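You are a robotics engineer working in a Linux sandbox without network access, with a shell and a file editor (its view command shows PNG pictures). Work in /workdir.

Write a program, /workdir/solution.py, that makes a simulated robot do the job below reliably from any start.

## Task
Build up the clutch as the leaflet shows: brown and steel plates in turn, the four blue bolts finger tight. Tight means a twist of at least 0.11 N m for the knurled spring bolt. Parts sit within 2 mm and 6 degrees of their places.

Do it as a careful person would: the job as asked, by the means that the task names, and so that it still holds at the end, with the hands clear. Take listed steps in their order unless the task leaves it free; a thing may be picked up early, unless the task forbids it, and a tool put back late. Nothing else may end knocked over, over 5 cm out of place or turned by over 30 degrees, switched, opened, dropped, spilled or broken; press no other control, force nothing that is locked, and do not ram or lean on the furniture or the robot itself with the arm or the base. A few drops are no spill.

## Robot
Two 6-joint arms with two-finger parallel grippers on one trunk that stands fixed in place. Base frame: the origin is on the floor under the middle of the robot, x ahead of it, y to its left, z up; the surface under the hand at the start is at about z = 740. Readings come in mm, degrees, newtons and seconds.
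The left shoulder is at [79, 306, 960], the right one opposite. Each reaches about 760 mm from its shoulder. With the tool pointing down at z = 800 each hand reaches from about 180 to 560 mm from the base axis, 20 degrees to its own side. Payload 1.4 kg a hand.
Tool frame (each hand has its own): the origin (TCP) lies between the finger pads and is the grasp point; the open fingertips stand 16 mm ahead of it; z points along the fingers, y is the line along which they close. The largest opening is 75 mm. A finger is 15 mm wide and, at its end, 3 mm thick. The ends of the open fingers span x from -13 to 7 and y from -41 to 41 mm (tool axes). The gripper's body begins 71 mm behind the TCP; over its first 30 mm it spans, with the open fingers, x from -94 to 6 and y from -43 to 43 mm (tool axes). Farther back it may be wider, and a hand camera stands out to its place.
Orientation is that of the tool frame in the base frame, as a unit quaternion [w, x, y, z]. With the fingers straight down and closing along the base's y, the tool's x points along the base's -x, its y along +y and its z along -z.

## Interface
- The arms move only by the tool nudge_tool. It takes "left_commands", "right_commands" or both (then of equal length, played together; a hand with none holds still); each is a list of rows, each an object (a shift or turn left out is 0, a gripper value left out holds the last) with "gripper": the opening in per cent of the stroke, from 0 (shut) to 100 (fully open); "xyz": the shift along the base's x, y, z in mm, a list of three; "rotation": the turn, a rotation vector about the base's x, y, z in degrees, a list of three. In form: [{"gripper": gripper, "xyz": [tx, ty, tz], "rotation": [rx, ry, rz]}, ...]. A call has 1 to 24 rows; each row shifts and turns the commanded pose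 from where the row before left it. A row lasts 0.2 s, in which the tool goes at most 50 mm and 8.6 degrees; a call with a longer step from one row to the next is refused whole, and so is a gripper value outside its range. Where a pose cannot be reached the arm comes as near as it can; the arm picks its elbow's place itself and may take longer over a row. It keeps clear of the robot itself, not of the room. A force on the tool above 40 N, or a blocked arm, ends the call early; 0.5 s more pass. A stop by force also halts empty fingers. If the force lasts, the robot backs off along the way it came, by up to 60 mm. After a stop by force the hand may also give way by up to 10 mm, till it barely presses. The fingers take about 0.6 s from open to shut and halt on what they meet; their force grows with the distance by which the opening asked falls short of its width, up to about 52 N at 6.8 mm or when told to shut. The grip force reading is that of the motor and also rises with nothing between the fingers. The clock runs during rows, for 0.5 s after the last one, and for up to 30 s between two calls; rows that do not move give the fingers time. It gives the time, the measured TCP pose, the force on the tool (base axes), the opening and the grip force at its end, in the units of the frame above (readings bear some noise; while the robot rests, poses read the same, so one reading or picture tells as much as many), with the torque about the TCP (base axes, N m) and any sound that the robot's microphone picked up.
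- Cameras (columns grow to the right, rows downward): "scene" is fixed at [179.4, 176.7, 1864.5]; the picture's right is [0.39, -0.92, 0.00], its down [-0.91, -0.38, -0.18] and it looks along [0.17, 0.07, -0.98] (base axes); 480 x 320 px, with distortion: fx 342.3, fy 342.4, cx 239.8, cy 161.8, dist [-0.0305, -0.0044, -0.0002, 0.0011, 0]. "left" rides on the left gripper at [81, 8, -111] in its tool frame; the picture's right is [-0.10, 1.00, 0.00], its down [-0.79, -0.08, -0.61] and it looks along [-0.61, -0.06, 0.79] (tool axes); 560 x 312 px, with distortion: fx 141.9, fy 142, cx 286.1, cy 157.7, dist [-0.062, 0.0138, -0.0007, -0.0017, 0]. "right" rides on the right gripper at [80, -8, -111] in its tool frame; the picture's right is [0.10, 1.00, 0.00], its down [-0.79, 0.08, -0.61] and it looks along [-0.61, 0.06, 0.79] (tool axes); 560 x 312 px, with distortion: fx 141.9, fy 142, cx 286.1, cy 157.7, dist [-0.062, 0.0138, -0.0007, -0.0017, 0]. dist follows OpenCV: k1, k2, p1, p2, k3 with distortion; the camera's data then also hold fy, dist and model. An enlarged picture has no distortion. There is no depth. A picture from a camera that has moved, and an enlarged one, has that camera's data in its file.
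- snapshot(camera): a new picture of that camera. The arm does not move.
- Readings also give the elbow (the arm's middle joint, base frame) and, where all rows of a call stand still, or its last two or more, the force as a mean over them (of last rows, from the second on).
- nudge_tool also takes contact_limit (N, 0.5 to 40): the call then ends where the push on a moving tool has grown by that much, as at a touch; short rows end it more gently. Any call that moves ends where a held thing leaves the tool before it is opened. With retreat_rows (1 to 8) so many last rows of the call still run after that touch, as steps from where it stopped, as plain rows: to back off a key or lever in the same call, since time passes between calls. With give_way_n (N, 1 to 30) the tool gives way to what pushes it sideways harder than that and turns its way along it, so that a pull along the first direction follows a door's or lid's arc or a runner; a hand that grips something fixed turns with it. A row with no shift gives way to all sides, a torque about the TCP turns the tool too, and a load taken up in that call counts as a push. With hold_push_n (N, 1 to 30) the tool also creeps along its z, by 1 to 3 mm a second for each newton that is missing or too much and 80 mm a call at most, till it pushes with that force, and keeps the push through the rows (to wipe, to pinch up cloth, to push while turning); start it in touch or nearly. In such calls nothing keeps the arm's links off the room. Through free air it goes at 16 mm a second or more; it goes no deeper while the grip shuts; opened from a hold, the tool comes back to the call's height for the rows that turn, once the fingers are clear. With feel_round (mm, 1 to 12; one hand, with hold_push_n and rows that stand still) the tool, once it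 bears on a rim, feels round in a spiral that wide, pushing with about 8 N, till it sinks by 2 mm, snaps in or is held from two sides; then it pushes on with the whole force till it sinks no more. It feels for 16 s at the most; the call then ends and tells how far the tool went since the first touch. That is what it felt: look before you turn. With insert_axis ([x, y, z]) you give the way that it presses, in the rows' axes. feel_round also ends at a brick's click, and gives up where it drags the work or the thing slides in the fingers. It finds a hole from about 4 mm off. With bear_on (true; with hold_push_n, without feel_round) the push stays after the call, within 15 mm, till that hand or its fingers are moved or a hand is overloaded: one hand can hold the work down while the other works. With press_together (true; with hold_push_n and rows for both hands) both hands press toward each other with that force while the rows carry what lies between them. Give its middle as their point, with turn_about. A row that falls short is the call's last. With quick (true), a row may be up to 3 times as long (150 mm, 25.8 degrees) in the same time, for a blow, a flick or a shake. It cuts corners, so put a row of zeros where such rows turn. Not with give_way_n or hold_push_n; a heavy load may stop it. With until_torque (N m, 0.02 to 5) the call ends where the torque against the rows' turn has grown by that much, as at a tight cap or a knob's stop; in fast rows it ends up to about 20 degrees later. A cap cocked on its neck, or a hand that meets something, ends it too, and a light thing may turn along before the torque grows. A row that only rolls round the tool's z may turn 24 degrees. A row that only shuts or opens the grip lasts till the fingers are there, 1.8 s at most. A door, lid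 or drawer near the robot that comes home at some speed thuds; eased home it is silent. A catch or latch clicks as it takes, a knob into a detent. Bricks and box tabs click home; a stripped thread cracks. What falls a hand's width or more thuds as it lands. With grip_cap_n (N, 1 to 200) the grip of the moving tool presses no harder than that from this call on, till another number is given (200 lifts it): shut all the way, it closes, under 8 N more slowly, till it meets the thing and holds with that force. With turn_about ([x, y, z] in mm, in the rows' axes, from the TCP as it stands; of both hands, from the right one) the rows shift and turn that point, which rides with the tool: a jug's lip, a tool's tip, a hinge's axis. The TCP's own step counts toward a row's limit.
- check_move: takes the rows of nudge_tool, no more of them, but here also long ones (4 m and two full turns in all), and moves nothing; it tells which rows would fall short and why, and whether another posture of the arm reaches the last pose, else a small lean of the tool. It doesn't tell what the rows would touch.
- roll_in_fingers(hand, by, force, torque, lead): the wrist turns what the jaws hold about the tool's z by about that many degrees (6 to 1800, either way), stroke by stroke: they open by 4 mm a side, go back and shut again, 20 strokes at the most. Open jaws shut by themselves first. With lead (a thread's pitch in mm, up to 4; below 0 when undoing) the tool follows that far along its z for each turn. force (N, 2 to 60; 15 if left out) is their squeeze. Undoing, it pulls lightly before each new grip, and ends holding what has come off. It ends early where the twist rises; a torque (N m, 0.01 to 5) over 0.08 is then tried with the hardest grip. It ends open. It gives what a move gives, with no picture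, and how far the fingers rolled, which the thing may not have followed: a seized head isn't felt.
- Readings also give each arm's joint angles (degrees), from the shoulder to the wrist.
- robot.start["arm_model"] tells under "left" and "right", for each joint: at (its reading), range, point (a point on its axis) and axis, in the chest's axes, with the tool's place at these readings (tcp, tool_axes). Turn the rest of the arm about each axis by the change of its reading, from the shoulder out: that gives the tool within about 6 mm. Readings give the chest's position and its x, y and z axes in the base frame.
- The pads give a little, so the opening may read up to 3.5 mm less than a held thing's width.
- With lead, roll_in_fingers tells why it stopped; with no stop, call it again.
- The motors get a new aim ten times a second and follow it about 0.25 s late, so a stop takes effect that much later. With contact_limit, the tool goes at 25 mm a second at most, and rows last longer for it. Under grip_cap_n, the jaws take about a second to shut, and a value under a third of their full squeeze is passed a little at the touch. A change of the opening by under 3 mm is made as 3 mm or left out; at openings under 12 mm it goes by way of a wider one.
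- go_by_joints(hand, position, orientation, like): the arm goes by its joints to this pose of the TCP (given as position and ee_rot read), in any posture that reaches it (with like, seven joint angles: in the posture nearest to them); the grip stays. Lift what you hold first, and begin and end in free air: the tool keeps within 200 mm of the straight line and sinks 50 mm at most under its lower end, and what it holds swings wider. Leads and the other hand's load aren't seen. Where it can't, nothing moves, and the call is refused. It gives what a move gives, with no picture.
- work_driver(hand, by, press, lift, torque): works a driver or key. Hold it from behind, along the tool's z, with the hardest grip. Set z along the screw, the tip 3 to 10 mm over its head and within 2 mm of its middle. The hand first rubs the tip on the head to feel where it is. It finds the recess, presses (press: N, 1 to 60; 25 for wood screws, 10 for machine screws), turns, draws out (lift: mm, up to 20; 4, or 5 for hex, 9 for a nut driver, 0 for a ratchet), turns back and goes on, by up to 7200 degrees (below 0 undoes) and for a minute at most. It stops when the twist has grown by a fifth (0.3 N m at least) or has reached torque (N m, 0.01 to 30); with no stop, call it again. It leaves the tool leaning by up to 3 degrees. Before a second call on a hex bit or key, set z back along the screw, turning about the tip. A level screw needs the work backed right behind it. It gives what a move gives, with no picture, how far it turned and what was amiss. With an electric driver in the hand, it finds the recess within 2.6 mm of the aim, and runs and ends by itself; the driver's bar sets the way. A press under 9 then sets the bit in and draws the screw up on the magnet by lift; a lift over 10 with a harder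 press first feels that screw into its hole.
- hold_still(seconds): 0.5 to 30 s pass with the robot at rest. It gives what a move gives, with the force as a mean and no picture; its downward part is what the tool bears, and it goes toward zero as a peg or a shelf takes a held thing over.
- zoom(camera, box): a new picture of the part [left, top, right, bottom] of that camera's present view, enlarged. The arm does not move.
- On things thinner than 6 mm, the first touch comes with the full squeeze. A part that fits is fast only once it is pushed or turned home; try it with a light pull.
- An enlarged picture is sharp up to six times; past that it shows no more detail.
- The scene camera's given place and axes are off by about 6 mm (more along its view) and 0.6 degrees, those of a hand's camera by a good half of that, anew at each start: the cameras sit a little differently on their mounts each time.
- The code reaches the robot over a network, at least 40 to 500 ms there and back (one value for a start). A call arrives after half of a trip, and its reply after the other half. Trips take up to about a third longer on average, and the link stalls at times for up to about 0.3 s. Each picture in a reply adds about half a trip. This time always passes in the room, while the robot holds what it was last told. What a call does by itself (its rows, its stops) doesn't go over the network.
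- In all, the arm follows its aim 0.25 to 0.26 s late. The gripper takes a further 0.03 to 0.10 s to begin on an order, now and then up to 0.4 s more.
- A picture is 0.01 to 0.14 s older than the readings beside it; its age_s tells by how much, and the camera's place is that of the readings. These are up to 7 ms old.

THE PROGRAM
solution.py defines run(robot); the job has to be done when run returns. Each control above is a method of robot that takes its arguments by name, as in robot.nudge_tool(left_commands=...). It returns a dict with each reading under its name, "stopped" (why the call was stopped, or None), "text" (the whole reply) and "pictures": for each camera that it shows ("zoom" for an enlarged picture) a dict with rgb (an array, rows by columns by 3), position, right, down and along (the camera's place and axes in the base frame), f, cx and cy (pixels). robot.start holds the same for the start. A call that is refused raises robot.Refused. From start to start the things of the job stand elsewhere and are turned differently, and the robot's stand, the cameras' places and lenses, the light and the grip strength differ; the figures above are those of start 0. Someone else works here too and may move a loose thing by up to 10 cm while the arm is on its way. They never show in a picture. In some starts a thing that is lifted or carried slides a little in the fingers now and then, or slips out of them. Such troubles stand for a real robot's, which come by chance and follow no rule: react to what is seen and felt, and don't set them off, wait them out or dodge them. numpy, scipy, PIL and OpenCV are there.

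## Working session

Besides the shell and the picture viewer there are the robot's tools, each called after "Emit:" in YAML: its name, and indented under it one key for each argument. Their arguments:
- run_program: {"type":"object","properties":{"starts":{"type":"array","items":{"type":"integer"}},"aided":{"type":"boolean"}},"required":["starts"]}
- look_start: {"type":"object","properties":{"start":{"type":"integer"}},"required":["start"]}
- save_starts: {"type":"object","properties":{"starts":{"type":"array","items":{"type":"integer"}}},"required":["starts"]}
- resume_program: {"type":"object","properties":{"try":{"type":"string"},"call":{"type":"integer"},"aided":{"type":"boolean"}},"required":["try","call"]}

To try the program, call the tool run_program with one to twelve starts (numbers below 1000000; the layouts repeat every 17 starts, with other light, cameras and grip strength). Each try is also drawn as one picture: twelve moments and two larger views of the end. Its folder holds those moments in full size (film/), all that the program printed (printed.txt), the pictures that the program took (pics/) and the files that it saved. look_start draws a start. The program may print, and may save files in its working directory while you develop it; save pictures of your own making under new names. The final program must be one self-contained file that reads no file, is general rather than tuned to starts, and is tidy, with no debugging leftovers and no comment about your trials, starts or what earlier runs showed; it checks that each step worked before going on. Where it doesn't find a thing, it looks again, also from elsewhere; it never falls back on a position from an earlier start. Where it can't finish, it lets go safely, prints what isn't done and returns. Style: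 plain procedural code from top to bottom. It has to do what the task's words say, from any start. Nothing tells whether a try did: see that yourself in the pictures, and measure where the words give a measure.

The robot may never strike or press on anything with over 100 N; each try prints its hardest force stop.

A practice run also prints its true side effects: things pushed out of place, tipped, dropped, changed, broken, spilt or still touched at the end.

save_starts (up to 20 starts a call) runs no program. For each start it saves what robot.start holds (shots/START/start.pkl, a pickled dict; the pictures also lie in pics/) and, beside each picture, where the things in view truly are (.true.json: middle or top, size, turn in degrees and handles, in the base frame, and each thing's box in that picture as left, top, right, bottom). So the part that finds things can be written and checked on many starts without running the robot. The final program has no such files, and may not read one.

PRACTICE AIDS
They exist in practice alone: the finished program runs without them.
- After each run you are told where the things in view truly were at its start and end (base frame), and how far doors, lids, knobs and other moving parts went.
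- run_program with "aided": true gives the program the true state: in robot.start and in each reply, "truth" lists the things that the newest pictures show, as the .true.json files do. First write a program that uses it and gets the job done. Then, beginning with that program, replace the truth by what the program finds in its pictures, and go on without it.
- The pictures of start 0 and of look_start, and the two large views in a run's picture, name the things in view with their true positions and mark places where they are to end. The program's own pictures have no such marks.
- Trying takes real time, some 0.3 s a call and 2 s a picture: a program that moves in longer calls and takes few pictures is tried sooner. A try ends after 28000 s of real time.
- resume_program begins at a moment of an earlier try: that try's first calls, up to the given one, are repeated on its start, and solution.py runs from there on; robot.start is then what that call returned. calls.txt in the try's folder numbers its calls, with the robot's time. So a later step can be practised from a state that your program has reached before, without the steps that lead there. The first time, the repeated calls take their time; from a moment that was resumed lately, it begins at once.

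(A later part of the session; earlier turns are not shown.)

Emit:
run_program:
  starts: [102,103,104,105,106,107,109,111,112,116,117,118]
  aided: true

```text
start 102: the program ran to its end; ended at 2257 s after 1150 calls; force stops 0; side effects: none; picture: runs/034_start102/film.png
truly, at the start (base frame, mm): clutch basket on its stand middle [499.0, 291.0, 773.0], turned -92.0 degrees; brown friction plate middle [469.0, 674.0, 752.0], turned -68.0 degrees; steel drive plate middle [477.0, 47.0, 752.0], turned -90.0 degrees; brown friction plate middle [468.0, 520.0, 752.0], turned -68.0 degrees; steel drive plate middle [323.0, 47.0, 752.0], turned -90.0 degrees; brown friction plate middle [315.0, 675.0, 752.0], turned -68.0 degrees; steel drive plate middle [323.0, -107.0, 752.0], turned -90.0 degrees; brown friction plate middle [314.0, 521.0, 752.0], turned -68.0 degrees; clutch push rod middle [271.0, 372.0, 762.0], turned -97.0 degrees; clutch pusher middle [264.0, 321.0, 754.0], turned -97.0 degrees; needle thrust bearing middle [258.0, 269.0, 752.0], turned -97.0 degrees; thrust washer middle [251.0, 217.0, 752.0], turned -97.0 degrees; red pressure plate middle [477.0, -107.0, 761.0], turned -90.0 degrees; clutch spring middle [358.0, 361.0, 759.0], turned -97.0 degrees; clutch spring middle [352.0, 310.0, 759.0], turned -97.0 degrees; clutch spring middle [345.0, 258.0, 759.0], turned -97.0 degrees
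truly, at the end (base frame, mm): clutch basket on its stand middle [499.0, 292.0, 773.0], turned -92.0 degrees; brown friction plate middle [499.0, 292.0, 780.0], turned -92.0 degrees; brown friction plate middle [498.0, 292.0, 785.0], turned -92.0 degrees; brown friction plate middle [499.0, 291.0, 776.0], turned -92.0 degrees; brown friction plate middle [499.0, 291.0, 771.0], turned -92.0 degrees; clutch pusher middle [499.0, 291.0, 787.0], turned -58.0 degrees; red pressure plate middle [498.0, 292.0, 791.0], turned -92.0 degrees; clutch spring middle [517.0, 272.0, 791.0], turned -117.0 degrees; clutch spring middle [479.0, 311.0, 791.0], turned -94.0 degrees; clutch spring middle [518.0, 310.0, 791.0], turned -69.0 degrees; clutch spring middle [478.0, 273.0, 791.0], turned -68.0 degrees; knurled spring bolt middle [517.0, 272.0, 806.0], turned -148.0 degrees; knurled spring bolt middle [480.0, 311.0, 806.0], turned -139.0 degrees; knurled spring bolt middle [519.0, 310.0, 806.0], turned -111.0 degrees; knurled spring bolt middle [479.0, 273.0, 806.0], turned -115.0 degrees; friction plate tray middle [391.0, 598.0, 745.0], turned -90.0 degrees
push rod: the hand doesn't settle at its goal
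The clutch is built up and its four bolts are tight.

start 103: the program ran to its end; ended at 3206 s after 2913 calls; force stops 1, the hardest at 40 N; side effects: none; picture: runs/034_start103/film.png
truly, at the start (base frame, mm): clutch basket on its stand middle [501.0, 162.0, 773.0], turned -91.0 degrees; brown friction plate middle [491.0, 566.0, 752.0], turned -70.0 degrees; steel drive plate middle [477.0, -53.0, 752.0], turned -90.0 degrees; brown friction plate middle [485.0, 412.0, 752.0], turned -70.0 degrees; steel drive plate middle [323.0, -53.0, 752.0], turned -90.0 degrees; brown friction plate middle [337.0, 572.0, 752.0], turned -70.0 degrees; steel drive plate middle [323.0, -207.0, 752.0], turned -90.0 degrees; brown friction plate middle [331.0, 418.0, 752.0], turned -70.0 degrees; clutch push rod middle [256.0, 269.0, 762.0], turned -90.0 degrees; clutch pusher middle [256.0, 217.0, 754.0], turned -90.0 degrees; needle thrust bearing middle [256.0, 165.0, 752.0], turned -90.0 degrees; thrust washer middle [256.0, 113.0, 752.0], turned -90.0 degrees; red pressure plate middle [455.0, -188.0, 761.0], turned 89.0 degrees; clutch spring middle [344.0, 269.0, 759.0], turned -90.0 degrees; clutch spring middle [344.0, 217.0, 759.0], turned -90.0 degrees; clutch spring middle [344.0, 181.0, 759.0], turned 113.0 degrees
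truly, at the end (base frame, mm): clutch basket on its stand middle [501.0, 162.0, 773.0], turned -91.0 degrees; brown friction plate middle [501.0, 162.0, 776.0], turned -137.0 degrees; brown friction plate middle [501.0, 162.0, 781.0], turned -92.0 degrees; steel drive plate middle [501.0, 162.0, 783.0], turned -91.0 degrees; brown friction plate middle [501.0, 163.0, 771.0], turned -136.0 degrees; brown friction plate middle [501.0, 162.0, 785.0], turned -92.0 degrees; clutch pusher middle [501.0, 163.0, 787.0], turned -43.0 degrees; needle thrust bearing middle [500.0, 162.0, 787.0], turned -62.0 degrees; thrust washer middle [255.0, 117.0, 752.0], turned -89.0 degrees; red pressure plate middle [456.0, -187.0, 761.0], turned 89.0 degrees; clutch spring middle [335.0, 285.0, 753.0], turned -149.0 degrees; clutch spring middle [340.0, 224.0, 759.0], turned -88.0 degrees; clutch spring middle [341.0, 187.0, 759.0], turned 114.0 degrees; clutch spring middle [343.0, 119.0, 759.0], turned -89.0 degrees; knurled spring bolt middle [299.0, 118.0, 757.0], turned -89.0 degrees; friction plate tray middle [411.0, 492.0, 745.0], turned -92.0 degrees
washer: the left arm fell short of its goal
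washer: the left arm fell short of its goal
washer: the washer is not where it was seen
washer: the washer is not where it was seen
washer: the washer is lost from sight
washer: the hand doesn't settle at its goal
washer: the fingers missed the washer
washer: the left arm stopped: stopped in row 2 (left hand): the force on the tool passed its limit at 40 N (the readings are from after the stop); the commanded pose is now the measured one
washer: the washer is not where it was seen
washer: the hand doesn't settle at its goal
washer: the fingers missed the washer
Not built in: washer, pressure plate, spring, spring, spring, spring, bolt, bolt, bolt, bolt

start 104: the program ran to its end; ended at 2804 s after 1244 calls; force stops 0; side effects: none; picture: runs/034_start104/film.png
truly, at the start (base frame, mm): clutch basket on its stand middle [590.0, 79.0, 773.0], turned -92.0 degrees; brown friction plate middle [584.0, 460.0, 752.0], turned -62.0 degrees; steel drive plate middle [577.0, -153.0, 752.0], turned -90.0 degrees; brown friction plate middle [598.0, 306.0, 752.0], turned -62.0 degrees; steel drive plate middle [423.0, -153.0, 752.0], turned -90.0 degrees; brown friction plate middle [430.0, 446.0, 752.0], turned -62.0 degrees; steel drive plate middle [423.0, -307.0, 752.0], turned -90.0 degrees; brown friction plate middle [444.0, 292.0, 752.0], turned -62.0 degrees; clutch push rod middle [359.0, 143.0, 762.0], turned -93.0 degrees; clutch pusher middle [357.0, 91.0, 754.0], turned -93.0 degrees; needle thrust bearing middle [354.0, 40.0, 752.0], turned -93.0 degrees; thrust washer middle [352.0, -12.0, 752.0], turned -93.0 degrees; red pressure plate middle [577.0, -307.0, 761.0], turned -90.0 degrees; clutch spring middle [456.0, 158.0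, 759.0], turned 66.0 degrees; clutch spring middle [458.0, 74.0, 759.0], turned 35.0 degrees; clutch spring middle [442.0, 35.0, 759.0], turned -93.0 degrees
truly, at the end (base frame, mm): clutch basket on its stand middle [590.0, 80.0, 773.0], turned -92.0 degrees; brown friction plate middle [590.0, 80.0, 780.0], turned -93.0 degrees; brown friction plate middle [590.0, 80.0, 785.0], turned -93.0 degrees; brown friction plate middle [590.0, 80.0, 776.0], turned -92.0 degrees; red pressure plate middle [591.0, 80.0, 791.0], turned -2.0 degrees; clutch spring middle [610.0, 98.0, 791.0], turned 45.0 degrees; clutch spring middle [571.0, 62.0, 791.0], turned 53.0 degrees; clutch spring middle [572.0, 100.0, 791.0], turned -78.0 degrees; clutch spring middle [609.0, 61.0, 791.0], turned 92.0 degrees; knurled spring bolt middle [610.0, 98.0, 806.0], turned 112.0 degrees; knurled spring bolt middle [570.0, 61.0, 806.0], turned -123.0 degrees; knurled spring bolt middle [572.0, 100.0, 806.0], turned -116.0 degrees; knurled spring bolt middle [609.0, 60.0, 806.0], turned -110.0 degrees
bolt: the bolt doesn't get tight
The clutch is built up and its four bolts are tight.

start 105: the program ran to its end; ended at 1980 s after 1018 calls; force stops 0; side effects: none; picture: runs/034_start105/film.png
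truly, at the start (base frame, mm): clutch basket on its stand middle [502.0, 132.0, 773.0], turned -97.0 degrees; brown friction plate middle [480.0, 503.0, 752.0], turned -65.0 degrees; steel drive plate middle [477.0, -103.0, 752.0], turned -90.0 degrees; brown friction plate middle [488.0, 350.0, 752.0], turned -65.0 degrees; steel drive plate middle [323.0, -103.0, 752.0], turned -90.0 degrees; brown friction plate middle [326.0, 496.0, 752.0], turned -65.0 degrees; steel drive plate middle [323.0, -257.0, 752.0], turned -90.0 degrees; brown friction plate middle [334.0, 342.0, 752.0], turned -65.0 degrees; clutch push rod middle [273.0, 202.0, 762.0], turned -95.0 degrees; clutch pusher middle [269.0, 150.0, 754.0], turned -95.0 degrees; needle thrust bearing middle [264.0, 99.0, 752.0], turned -95.0 degrees; thrust washer middle [260.0, 47.0, 752.0], turned -95.0 degrees; red pressure plate middle [477.0, -257.0, 761.0], turned -90.0 degrees; clutch spring middle [361.0, 195.0, 759.0], turned -95.0 degrees; clutch spring middle [356.0, 143.0, 759.0], turned -95.0 degrees; clutch spring middle [352.0, 91.0, 759.0], turned -95.0 degrees
truly, at the end (base frame, mm): clutch basket on its stand middle [502.0, 132.0, 773.0], turned -98.0 degrees; brown friction plate middle [502.0, 133.0, 780.0], turned -97.0 degrees; brown friction plate middle [501.0, 132.0, 776.0], turned -97.0 degrees; brown friction plate middle [502.0, 132.0, 785.0], turned -142.0 degrees; clutch pusher middle [501.0, 133.0, 787.0], turned -67.0 degrees; red pressure plate middle [501.0, 133.0, 791.0], turned -8.0 degrees; clutch spring middle [522.0, 149.0, 791.0], turned -71.0 degrees; clutch spring middle [480.0, 116.0, 791.0], turned -87.0 degrees; clutch spring middle [485.0, 154.0,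 791.0], turned -91.0 degrees; clutch spring middle [518.0, 112.0, 791.0], turned 46.0 degrees; knurled spring bolt middle [523.0, 149.0, 806.0], turned -120.0 degrees; knurled spring bolt middle [480.0, 116.0, 806.0], turned -120.0 degrees; knurled spring bolt middle [485.0, 154.0, 806.0], turned -117.0 degrees; knurled spring bolt middle [518.0, 111.0, 806.0], turned -110.0 degrees; friction plate tray middle [407.0, 423.0, 745.0], turned -87.0 degrees
The clutch is built up and its four bolts are tight.

start 106: the program ran to its end; ended at 912 s after 493 calls; force stops 0; side effects: cl cover is still touched; picture: runs/034_start106/film.png
truly, at the start (base frame, mm): clutch basket on its stand middle [669.0, 135.0, 773.0], turned 176.0 degrees; brown friction plate middle [625.0, 502.0, 752.0], turned -64.0 degrees; steel drive plate middle [616.0, -105.0, 752.0], turned -91.0 degrees; brown friction plate middle [633.0, 348.0, 752.0], turned -64.0 degrees; steel drive plate middle [462.0, -102.0, 752.0], turned -91.0 degrees; brown friction plate middle [471.0, 493.0, 752.0], turned -64.0 degrees; steel drive plate middle [459.0, -256.0, 752.0], turned -91.0 degrees; brown friction plate middle [480.0, 339.0, 752.0], turned -64.0 degrees; clutch push rod middle [406.0, 202.0, 762.0], turned -92.0 degrees; clutch pusher middle [404.0, 150.0, 754.0], turned -92.0 degrees; needle thrust bearing middle [403.0, 98.0, 752.0], turned -92.0 degrees; thrust washer middle [401.0, 46.0, 752.0], turned -92.0 degrees; red pressure plate middle [644.0, -257.0, 761.0], turned -114.0 degrees; clutch spring middle [624.0, 16.0, 755.0], turned -146.0 degrees; clutch spring middle [497.0, 198.0, 759.0], turned 24.0 degrees; clutch spring middle [540.0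, 28.0, 755.0], turned 0.0 degrees
truly, at the end (base frame, mm): clutch basket on its stand middle [669.0, 135.0, 773.0], turned 176.0 degrees; brown friction plate middle [669.0, 135.0, 781.0], turned -94.0 degrees; steel drive plate middle [669.0, 136.0, 783.0], turned -64.0 degrees; brown friction plate middle [669.0, 136.0, 785.0], turned -94.0 degrees; brown friction plate middle [669.0, 135.0, 776.0], turned -94.0 degrees; brown friction plate middle [668.0, 135.0, 771.0], turned -94.0 degrees; clutch pusher middle [669.0, 135.0, 787.0], turned -90.0 degrees; needle thrust bearing middle [669.0, 136.0, 787.0], turned -101.0 degrees; thrust washer middle [669.0, 136.0, 789.0], turned -95.0 degrees; red pressure plate middle [437.0, -101.0, 846.0], turned -136.0 degrees; clutch spring middle [624.0, 16.0, 755.0], turned -146.0 degrees; clutch spring middle [497.0, 198.0, 759.0], turned 24.0 degrees; clutch spring middle [540.0, 28.0, 755.0], turned 0.0 degrees; clutch spring middle [552.0, 116.0, 755.0], turned 41.0 degrees; knurled spring bolt middle [450.0, 200.0, 757.0], turned -92.0 degrees; knurled spring bolt middle [449.0, 148.0, 757.0], turned -92.0 degrees
pressure plate: the green tray is lost from sight
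pressure plate: the green tray is lost from sight
pressure plate: the green tray is lost from sight
pressure plate: the green tray is lost from sight
pressure plate: the green tray is lost from sight
pressure plate: the green tray is lost from sight
pressure plate: the green tray is lost from sight
pressure plate: the green tray is lost from sight
pressure plate: the green tray is lost from sight
pressure plate: the green tray is lost from sight
pressure plate: the green tray is lost from sight
right hand: the green tray is lost from sight
right hand: the green tray is lost from sight
right hand: the green tray is lost from sight
right hand: the green tray is lost from sight
Not built in: pressure plate, spring, spring, spring, spring, bolt, bolt, bolt, bolt

start 107: the program ran to its end; ended at 1946 s after 1019 calls; force stops 0; side effects: none; picture: runs/034_start107/film.png
truly, at the start (base frame, mm): clutch basket on its stand middle [491.0, 241.0, 773.0], turned -81.0 degrees; brown friction plate middle [458.0, 602.0, 752.0], turned -67.0 degrees; steel drive plate middle [477.0, -3.0, 752.0], turned -90.0 degrees; brown friction plate middle [458.0, 448.0, 752.0], turned -67.0 degrees; steel drive plate middle [323.0, -3.0, 752.0], turned -90.0 degrees; brown friction plate middle [304.0, 602.0, 752.0], turned -67.0 degrees; steel drive plate middle [323.0, -157.0, 752.0], turned -90.0 degrees; brown friction plate middle [304.0, 448.0, 752.0], turned -67.0 degrees; clutch push rod middle [267.0, 296.0, 762.0], turned -96.0 degrees; clutch pusher middle [261.0, 244.0, 754.0], turned -96.0 degrees; needle thrust bearing middle [256.0, 192.0, 752.0], turned -96.0 degrees; thrust washer middle [251.0, 141.0, 752.0], turned -96.0 degrees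; red pressure plate middle [516.0, -150.0, 761.0], turned 105.0 degrees; clutch spring middle [354.0, 287.0, 759.0], turned -96.0 degrees; clutch spring middle [349.0, 235.0, 759.0], turned -96.0 degrees; clutch spring middle [344.0, 184.0, 759.0], turned -96.0 degrees
truly, at the end (base frame, mm): clutch basket on its stand middle [491.0, 241.0, 773.0], turned -81.0 degrees; brown friction plate middle [491.0, 241.0, 780.0], turned -81.0 degrees; brown friction plate middle [491.0, 241.0, 785.0], turned -81.0 degrees; brown friction plate middle [491.0, 241.0, 776.0], turned -126.0 degrees; brown friction plate middle [491.0, 241.0, 771.0], turned -126.0 degrees; clutch pusher middle [490.0, 241.0, 787.0], turned -50.0 degrees; red pressure plate middle [490.0, 241.0, 791.0], turned -171.0 degrees; clutch spring middle [506.0, 263.0, 791.0], turned -62.0 degrees; clutch spring middle [474.0, 219.0, 791.0], turned -92.0 degrees; clutch spring middle [468.0, 257.0, 791.0], turned -82.0 degrees; clutch spring middle [512.0, 225.0, 791.0], turned -74.0 degrees; knurled spring bolt middle [507.0, 263.0, 806.0], turned -124.0 degrees; knurled spring bolt middle [475.0, 219.0, 806.0], turned -124.0 degrees; knurled spring bolt middle [469.0, 257.0, 806.0], turned -111.0 degrees; knurled spring bolt middle [513.0, 225.0, 806.0], turned -99.0 degrees; friction plate tray middle [381.0, 525.0, 745.0], turned -90.0 degrees
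The clutch is built up and its four bolts are tight.

start 109: the program ran to its end; ended at 2308 s after 1264 calls; force stops 0; side effects: none; picture: runs/034_start109/film.png
truly, at the start (base frame, mm): clutch basket on its stand middle [548.0, 131.0, 773.0], turned -82.0 degrees; brown friction plate middle [512.0, 496.0, 752.0], turned -70.0 degrees; steel drive plate middle [527.0, -103.0, 752.0], turned -90.0 degrees; brown friction plate middle [506.0, 342.0, 752.0], turned -70.0 degrees; steel drive plate middle [373.0, -103.0, 752.0], turned -90.0 degrees; brown friction plate middle [358.0, 502.0, 752.0], turned -70.0 degrees; steel drive plate middle [373.0, -257.0, 752.0], turned -90.0 degrees; brown friction plate middle [352.0, 348.0, 752.0], turned -70.0 degrees; clutch push rod middle [319.0, 197.0, 762.0], turned -89.0 degrees; clutch pusher middle [320.0, 145.0, 754.0], turned -89.0 degrees; needle thrust bearing middle [321.0, 93.0, 752.0], turned -89.0 degrees; thrust washer middle [322.0, 41.0, 752.0], turned -89.0 degrees; red pressure plate middle [517.0, -244.0, 761.0], turned 14.0 degrees; clutch spring middle [407.0, 199.0, 759.0], turned -89.0 degrees; clutch spring middle [408.0, 147.0, 759.0], turned -89.0 degrees; clutch spring middle [399.0, 75.0, 759.0], turned 157.0 degrees
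truly, at the end (base frame, mm): clutch basket on its stand middle [548.0, 131.0, 773.0], turned -82.0 degrees; brown friction plate middle [548.0, 131.0, 780.0], turned -127.0 degrees; brown friction plate middle [548.0, 131.0, 785.0], turned -82.0 degrees; brown friction plate middle [548.0, 131.0, 776.0], turned -126.0 degrees; brown friction plate middle [548.0, 132.0, 771.0], turned -82.0 degrees; red pressure plate middle [548.0, 132.0, 791.0], turned 98.0 degrees; clutch spring middle [564.0, 153.0, 791.0], turned -83.0 degrees; clutch spring middle [532.0, 110.0, 791.0], turned -87.0 degrees; clutch spring middle [527.0, 147.0, 791.0], turned 176.0 degrees; clutch spring middle [569.0, 116.0, 791.0], turned -72.0 degrees; knurled spring bolt middle [564.0, 153.0, 806.0], turned -116.0 degrees; knurled spring bolt middle [532.0, 109.0, 806.0], turned 123.0 degrees; knurled spring bolt middle [527.0, 147.0, 806.0], turned -108.0 degrees; knurled spring bolt middle [570.0, 115.0, 806.0], turned -103.0 degrees; friction plate tray middle [432.0, 422.0, 745.0], turned -92.0 degrees
pressure plate: the pressure plate is not where it was seen
The clutch is built up and its four bolts are tight.

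start 111: the program ran to its end; ended at 2368 s after 1181 calls; force stops 0; side effects: none; picture: runs/034_start111/film.png
truly, at the start (base frame, mm): clutch basket on its stand middle [586.0, 148.0, 773.0], turned -82.0 degrees; brown friction plate middle [596.0, 555.0, 752.0], turned -74.0 degrees; steel drive plate middle [577.0, -53.0, 752.0], turned -90.0 degrees; brown friction plate middle [579.0, 402.0, 752.0], turned -74.0 degrees; steel drive plate middle [423.0, -53.0, 752.0], turned -90.0 degrees; brown friction plate middle [443.0, 573.0, 752.0], turned -74.0 degrees; steel drive plate middle [423.0, -207.0, 752.0], turned -90.0 degrees; brown friction plate middle [426.0, 419.0, 752.0], turned -74.0 degrees; clutch push rod middle [364.0, 248.0, 762.0], turned -90.0 degrees; clutch pusher middle [364.0, 196.0, 754.0], turned -90.0 degrees; needle thrust bearing middle [364.0, 144.0, 752.0], turned -90.0 degrees; thrust washer middle [364.0, 92.0, 752.0], turned -90.0 degrees; red pressure plate middle [595.0, -208.0, 761.0], turned 146.0 degrees; clutch spring middle [452.0, 248.0, 759.0], turned -90.0 degrees; clutch spring middle [571.0, 271.0, 755.0], turned -175.0 degrees; clutch spring middle [452.0, 144.0, 759.0], turned -90.0 degrees
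truly, at the end (base frame, mm): clutch basket on its stand middle [585.0, 148.0, 773.0], turned -82.0 degrees; brown friction plate middle [585.0, 148.0, 780.0], turned -127.0 degrees; brown friction plate middle [586.0, 148.0, 785.0], turned -127.0 degrees; red pressure plate middle [585.0, 149.0, 791.0], turned -172.0 degrees; clutch spring middle [602.0, 170.0, 791.0], turned -91.0 degrees; clutch spring middle [607.0, 133.0, 791.0], turned 162.0 degrees; clutch spring middle [568.0, 127.0, 791.0], turned -67.0 degrees; clutch spring middle [564.0, 165.0, 791.0], turned -50.0 degrees; knurled spring bolt middle [602.0, 170.0, 806.0], turned -128.0 degrees; knurled spring bolt middle [569.0, 127.0, 806.0], turned -128.0 degrees; knurled spring bolt middle [564.0, 165.0, 806.0], turned -121.0 degrees; knurled spring bolt middle [607.0, 132.0, 806.0], turned -115.0 degrees
bolt: the basket is lost from sight
bolt: the basket is lost from sight
bolt: the basket is lost from sight
bolt: the basket is lost from sight
bolt: the hand comes down on something
The clutch is built up and its four bolts are tight.

start 112: the program ran to its end; ended at 1961 s after 991 calls; force stops 0; side effects: none; picture: runs/034_start112/film.png
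truly, at the start (base frame, mm): clutch basket on its stand middle [507.0, 105.0, 773.0], turned -93.0 degrees; brown friction plate middle [495.0, 510.0, 752.0], turned -76.0 degrees; steel drive plate middle [461.0, -105.0, 752.0], turned -92.0 degrees; brown friction plate middle [473.0, 358.0, 752.0], turned -76.0 degrees; steel drive plate middle [307.0, -100.0, 752.0], turned -92.0 degrees; brown friction plate middle [342.0, 532.0, 752.0], turned -76.0 degrees; steel drive plate middle [302.0, -254.0, 752.0], turned -92.0 degrees; brown friction plate middle [320.0, 380.0, 752.0], turned -76.0 degrees; clutch push rod middle [264.0, 198.0, 762.0], turned -90.0 degrees; clutch pusher middle [264.0, 146.0, 754.0], turned -90.0 degrees; needle thrust bearing middle [264.0, 94.0, 752.0], turned -90.0 degrees; thrust washer middle [264.0, 42.0, 752.0], turned -90.0 degrees; red pressure plate middle [469.0, -257.0, 761.0], turned -178.0 degrees; clutch spring middle [397.0, 87.0, 755.0], turned -179.0 degrees; clutch spring middle [345.0, 185.0, 759.0], turned 84.0 degrees; clutch spring middle [352.0, 94.0, 759.0], turned -90.0 degrees
truly, at the end (base frame, mm): clutch basket on its stand middle [507.0, 105.0, 773.0], turned -93.0 degrees; brown friction plate middle [507.0, 105.0, 780.0], turned -138.0 degrees; brown friction plate middle [507.0, 105.0, 776.0], turned -93.0 degrees; brown friction plate middle [507.0, 105.0, 785.0], turned -138.0 degrees; brown friction plate middle [507.0, 105.0, 771.0], turned -139.0 degrees; clutch pusher middle [507.0, 104.0, 787.0], turned -61.0 degrees; red pressure plate middle [508.0, 105.0, 791.0], turned -93.0 degrees; clutch spring middle [489.0, 125.0, 791.0], turned -167.0 degrees; clutch spring middle [528.0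, 124.0, 791.0], turned 119.0 degrees; clutch spring middle [487.0, 87.0, 791.0], turned -85.0 degrees; clutch spring middle [525.0, 85.0, 791.0], turned -67.0 degrees; knurled spring bolt middle [527.0, 123.0, 806.0], turned -108.0 degrees; knurled spring bolt middle [487.0, 87.0, 806.0], turned -121.0 degrees; knurled spring bolt middle [489.0, 125.0, 806.0], turned -109.0 degrees; knurled spring bolt middle [525.0, 85.0, 806.0], turned -102.0 degrees; friction plate tray middle [407.0, 445.0, 745.0], turned -98.0 degrees
The clutch is built up and its four bolts are tight.

start 116: the program ran to its end; ended at 2794 s after 1604 calls; force stops 0; side effects: cl bolt3 is still touched; picture: runs/034_start116/film.png
truly, at the start (base frame, mm): clutch basket on its stand middle [564.0, 12.0, 773.0], turned 90.0 degrees; brown friction plate middle [548.0, 413.0, 752.0], turned -67.0 degrees; steel drive plate middle [527.0, -203.0, 752.0], turned -90.0 degrees; brown friction plate middle [550.0, 259.0, 752.0], turned -67.0 degrees; steel drive plate middle [373.0, -203.0, 752.0], turned -90.0 degrees; brown friction plate middle [394.0, 411.0, 752.0], turned -67.0 degrees; steel drive plate middle [373.0, -357.0, 752.0], turned -90.0 degrees; brown friction plate middle [396.0, 257.0, 752.0], turned -67.0 degrees; clutch push rod middle [310.0, 103.0, 762.0], turned -94.0 degrees; clutch pusher middle [306.0, 51.0, 754.0], turned -94.0 degrees; needle thrust bearing middle [303.0, -1.0, 752.0], turned -94.0 degrees; thrust washer middle [300.0, -53.0, 752.0], turned -94.0 degrees; red pressure plate middle [570.0, -350.0, 761.0], turned -17.0 degrees; clutch spring middle [397.0, 98.0, 759.0], turned -94.0 degrees; clutch spring middle [394.0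, 46.0, 759.0], turned -94.0 degrees; clutch spring middle [443.0, 54.0, 755.0], turned -91.0 degrees
truly, at the end (base frame, mm): clutch basket on its stand middle [563.0, 14.0, 773.0], turned 89.0 degrees; brown friction plate middle [563.0, 14.0, 780.0], turned -135.0 degrees; brown friction plate middle [563.0, 14.0, 785.0], turned -91.0 degrees; brown friction plate middle [562.0, 14.0, 776.0], turned -136.0 degrees; brown friction plate middle [563.0, 14.0, 771.0], turned -90.0 degrees; red pressure plate middle [562.0, 15.0, 791.0], turned 89.0 degrees; clutch spring middle [543.0, -5.0, 791.0], turned -78.0 degrees; clutch spring middle [543.0, 34.0, 791.0], turned -91.0 degrees; clutch spring middle [581.0, -5.0, 791.0], turned -27.0 degrees; knurled spring bolt middle [582.0, 33.0, 806.0], turned -121.0 degrees; knurled spring bolt middle [543.0, -5.0, 806.0], turned -120.0 degrees; knurled spring bolt middle [544.0, 33.0, 806.0], turned -119.0 degrees; knurled spring bolt middle [581.0, -5.0, 806.0], turned 29.0 degrees; clutch leaflet middle [794.0, 17.0, 873.0], turned -85.0 degrees; clutch spring tray middle [351.0, 21.0, 749.0], turned -94.0 degrees; steel plate tray middle [450.0, -280.0, 745.0], turned -90.0 degrees
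pusher: the pusher is lost from sight
washer: the washer doesn't go in
washer: the washer doesn't go in
washer: the washer is not where it was seen

start 117: the program ran to its end; ended at 2358 s after 1116 calls; force stops 0; side effects: none; picture: runs/034_start117/film.png
truly, at the start (base frame, mm): clutch basket on its stand middle [598.0, 156.0, 773.0], turned -88.0 degrees; brown friction plate middle [582.0, 523.0, 752.0], turned -65.0 degrees; steel drive plate middle [577.0, -103.0, 752.0], turned -90.0 degrees; brown friction plate middle [587.0, 369.0, 752.0], turned -65.0 degrees; steel drive plate middle [423.0, -103.0, 752.0], turned -90.0 degrees; brown friction plate middle [428.0, 517.0, 752.0], turned -65.0 degrees; steel drive plate middle [423.0, -257.0, 752.0], turned -90.0 degrees; brown friction plate middle [433.0, 363.0, 752.0], turned -65.0 degrees; clutch push rod middle [353.0, 202.0, 762.0], turned -94.0 degrees; clutch pusher middle [350.0, 151.0, 754.0], turned -94.0 degrees; needle thrust bearing middle [346.0, 99.0, 752.0], turned -94.0 degrees; thrust washer middle [343.0, 47.0, 752.0], turned -94.0 degrees; red pressure plate middle [596.0, -258.0, 761.0], turned -5.0 degrees; clutch spring middle [441.0, 196.0, 759.0], turned -94.0 degrees; clutch spring middle [438.0, 144.0, 759.0], turned -94.0 degrees; clutch spring middle [434.0, 93.0, 759.0], turned -94.0 degrees
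truly, at the end (base frame, mm): clutch basket on its stand middle [598.0, 156.0, 773.0], turned -88.0 degrees; brown friction plate middle [598.0, 157.0, 780.0], turned -88.0 degrees; brown friction plate middle [597.0, 157.0, 776.0], turned -88.0 degrees; brown friction plate middle [598.0, 157.0, 785.0], turned -89.0 degrees; brown friction plate middle [598.0, 156.0, 771.0], turned -89.0 degrees; red pressure plate middle [597.0, 157.0, 791.0], turned 92.0 degrees; clutch spring middle [616.0, 177.0, 791.0], turned -79.0 degrees; clutch spring middle [579.0, 137.0, 791.0], turned -81.0 degrees; clutch spring middle [577.0, 175.0, 791.0], turned -75.0 degrees; clutch spring middle [617.0, 138.0, 791.0], turned -113.0 degrees; knurled spring bolt middle [616.0, 176.0, 806.0], turned -121.0 degrees; knurled spring bolt middle [579.0, 137.0, 806.0], turned -121.0 degrees; knurled spring bolt middle [578.0, 175.0, 806.0], turned -114.0 degrees; knurled spring bolt middle [617.0, 138.0, 806.0], turned -112.0 degrees
The clutch is built up and its four bolts are tight.

start 118: the program ran to its end; ended at 3117 s after 1281 calls; force stops 0; side effects: none; picture: runs/034_start118/film.png
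truly, at the start (base frame, mm): clutch basket on its stand middle [639.0, 27.0, 773.0], turned -86.0 degrees; brown friction plate middle [662.0, 422.0, 752.0], turned -68.0 degrees; steel drive plate middle [627.0, -203.0, 752.0], turned -90.0 degrees; brown friction plate middle [659.0, 268.0, 752.0], turned -68.0 degrees; steel drive plate middle [473.0, -203.0, 752.0], turned -90.0 degrees; brown friction plate middle [508.0, 425.0, 752.0], turned -68.0 degrees; steel drive plate middle [473.0, -357.0, 752.0], turned -90.0 degrees; brown friction plate middle [505.0, 271.0, 752.0], turned -68.0 degrees; clutch pusher middle [423.0, 45.0, 754.0], turned -92.0 degrees; needle thrust bearing middle [421.0, -7.0, 752.0], turned -92.0 degrees; thrust washer middle [420.0, -59.0, 752.0], turned -92.0 degrees; red pressure plate middle [627.0, -357.0, 761.0], turned -90.0 degrees; clutch spring middle [512.0, 94.0, 759.0], turned -92.0 degrees; clutch spring middle [675.0, -88.0, 755.0], turned -126.0 degrees; clutch spring middle [521.0, 2.0, 759.0], turned 32.0 degrees; clutch spring middle [508.0, -62.0, 759.0], turned -92.0 degrees
truly, at the end (base frame, mm): clutch basket on its stand middle [639.0, 27.0, 773.0], turned -86.0 degrees; brown friction plate middle [640.0, 28.0, 780.0], turned -132.0 degrees; brown friction plate middle [639.0, 27.0, 785.0], turned -87.0 degrees; red pressure plate middle [639.0, 27.0, 791.0], turned 3.0 degrees; clutch spring middle [656.0, 47.0, 791.0], turned -95.0 degrees; clutch spring middle [659.0, 9.0, 791.0], turned -85.0 degrees; clutch spring middle [621.0, 7.0, 791.0], turned 23.0 degrees; clutch spring middle [619.0, 45.0, 791.0], turned -79.0 degrees; knurled spring bolt middle [657.0, 48.0, 806.0], turned -122.0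 degrees; knurled spring bolt middle [622.0, 7.0, 806.0], turned -121.0 degrees; knurled spring bolt middle [619.0, 45.0, 806.0], turned -116.0 degrees; knurled spring bolt middle [660.0, 10.0, 806.0], turned -113.0 degrees
```

```bash
cd /workdir; for d in runs/034_*; do echo $d $(grep -c . $d/log.txt) $(grep DONE $d/log.txt | tail -1) $(grep -c LIMIT $d/log.txt); done; grep -h "TROUBLE\|LOOSE" runs/034_*/log.txt | cut -c1-200 | head -60
```

```text
runs/034_start102 1212 [2251 c1149] DONE 20 bolt real 6916 cpu 179 0
runs/034_start103 871 [ 629 c525] DONE 10 needle bearing real 1299 cpu 130 0
runs/034_start104 1236 [2795 c1242] DONE 20 bolt real 8320 cpu 238 0
runs/034_start105 1038 [1972 c1016] DONE 20 bolt real 6787 cpu 161 0
runs/034_start106 457 [ 621 c365] DONE 11 washer real 1118 cpu 66 0
runs/034_start107 1039 [1940 c1018] DONE 20 bolt real 5839 cpu 160 0
runs/034_start109 1109 [2301 c1262] DONE 20 bolt real 7631 cpu 296 0
runs/034_start111 1196 [2360 c1179] DONE 20 bolt real 8356 cpu 269 0
runs/034_start112 1014 [1953 c989] DONE 20 bolt real 6268 cpu 138 0
runs/034_start116 1586 [2429 c1461] DONE 19 bolt real 7659 cpu 240 1
runs/034_start117 1122 [2350 c1114] DONE 20 bolt real 8019 cpu 212 0
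runs/034_start118 1401 [3110 c1280] DONE 20 bolt real 9492 cpu 233 1
[ 419 c296] TROUBLE push rod RuntimeError the hand doesn't settle at its goal
[ 819 c705] TROUBLE washer RuntimeError the left arm fell short of its goal
[ 823 c707] TROUBLE washer RuntimeError the left arm fell short of its goal
[ 997 c889] TROUBLE washer RuntimeError the washer is not where it was seen
[1227 c1126] TROUBLE washer RuntimeError the washer is not where it was seen
[1515 c1412] TROUBLE washer RuntimeError the washer is lost from sight
[1862 c1718] TROUBLE washer RuntimeError the hand doesn't settle at its goal
[2193 c2005] TROUBLE washer RuntimeError the fingers missed the washer
[2197 c2008] TROUBLE washer RuntimeError the left arm stopped: stopped in row 2 (left hand): the force on the tool passed its limit at 40 N (the readings are from after the stop); the commanded pose i
[2488 c2282] TROUBLE washer RuntimeError the washer is not where it was seen
[2878 c2606] TROUBLE washer RuntimeError the hand doesn't settle at its goal
[3193 c2905] TROUBLE washer RuntimeError the fingers missed the washer
[1045 c597] TROUBLE bolt RuntimeError the bolt doesn't get tight
[1045 c598] LOOSE bolt [614.14, 100.69, 813.07] []
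[ 654 c379] TROUBLE pressure plate RuntimeError the green tray is lost from sight
[ 672 c387] TROUBLE pressure plate RuntimeError the green tray is lost from sight
[ 690 c395] TROUBLE pressure plate RuntimeError the green tray is lost from sight
[ 708 c403] TROUBLE pressure plate RuntimeError the green tray is lost from sight
[ 726 c411] TROUBLE pressure plate RuntimeError the green tray is lost from sight
[ 745 c419] TROUBLE pressure plate RuntimeError the green tray is lost from sight
[ 763 c427] TROUBLE pressure plate RuntimeError the green tray is lost from sight
[ 781 c435] TROUBLE pressure plate RuntimeError the green tray is lost from sight
[ 799 c443] TROUBLE pressure plate RuntimeError the green tray is lost from sight
[ 818 c451] TROUBLE pressure plate RuntimeError the green tray is lost from sight
[ 836 c459] TROUBLE pressure plate RuntimeError the green tray is lost from sight
[ 592 c465] TROUBLE pressure plate RuntimeError the pressure plate is not where it was seen
[1864 c963] TROUBLE bolt RuntimeError the basket is lost from sight
[1864 c964] LOOSE bolt [599.14, 127.48, 814.79] []
[1912 c989] TROUBLE bolt RuntimeError the basket is lost from sight
[1912 c990] LOOSE bolt [599.14, 127.48, 814.79] []
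[1946 c1008] TROUBLE bolt RuntimeError the basket is lost from sight
[1946 c1009] LOOSE bolt [599.14, 127.48, 814.79] []
[1998 c1037] TROUBLE bolt RuntimeError the basket is lost from sight
[1998 c1038] LOOSE bolt [599.14, 127.48, 814.79] []
[2038 c1059] TROUBLE bolt RuntimeError the hand comes down on something
[2038 c1060] LOOSE bolt [599.14, 127.48, 814.79] []
[ 469 c337] TROUBLE pusher RuntimeError the pusher is lost from sight
[ 718 c536] TROUBLE washer RuntimeError the washer doesn't go in
[ 867 c666] TROUBLE washer RuntimeError the washer doesn't go in
[ 903 c689] TROUBLE washer RuntimeError the washer is not where it was seen
```

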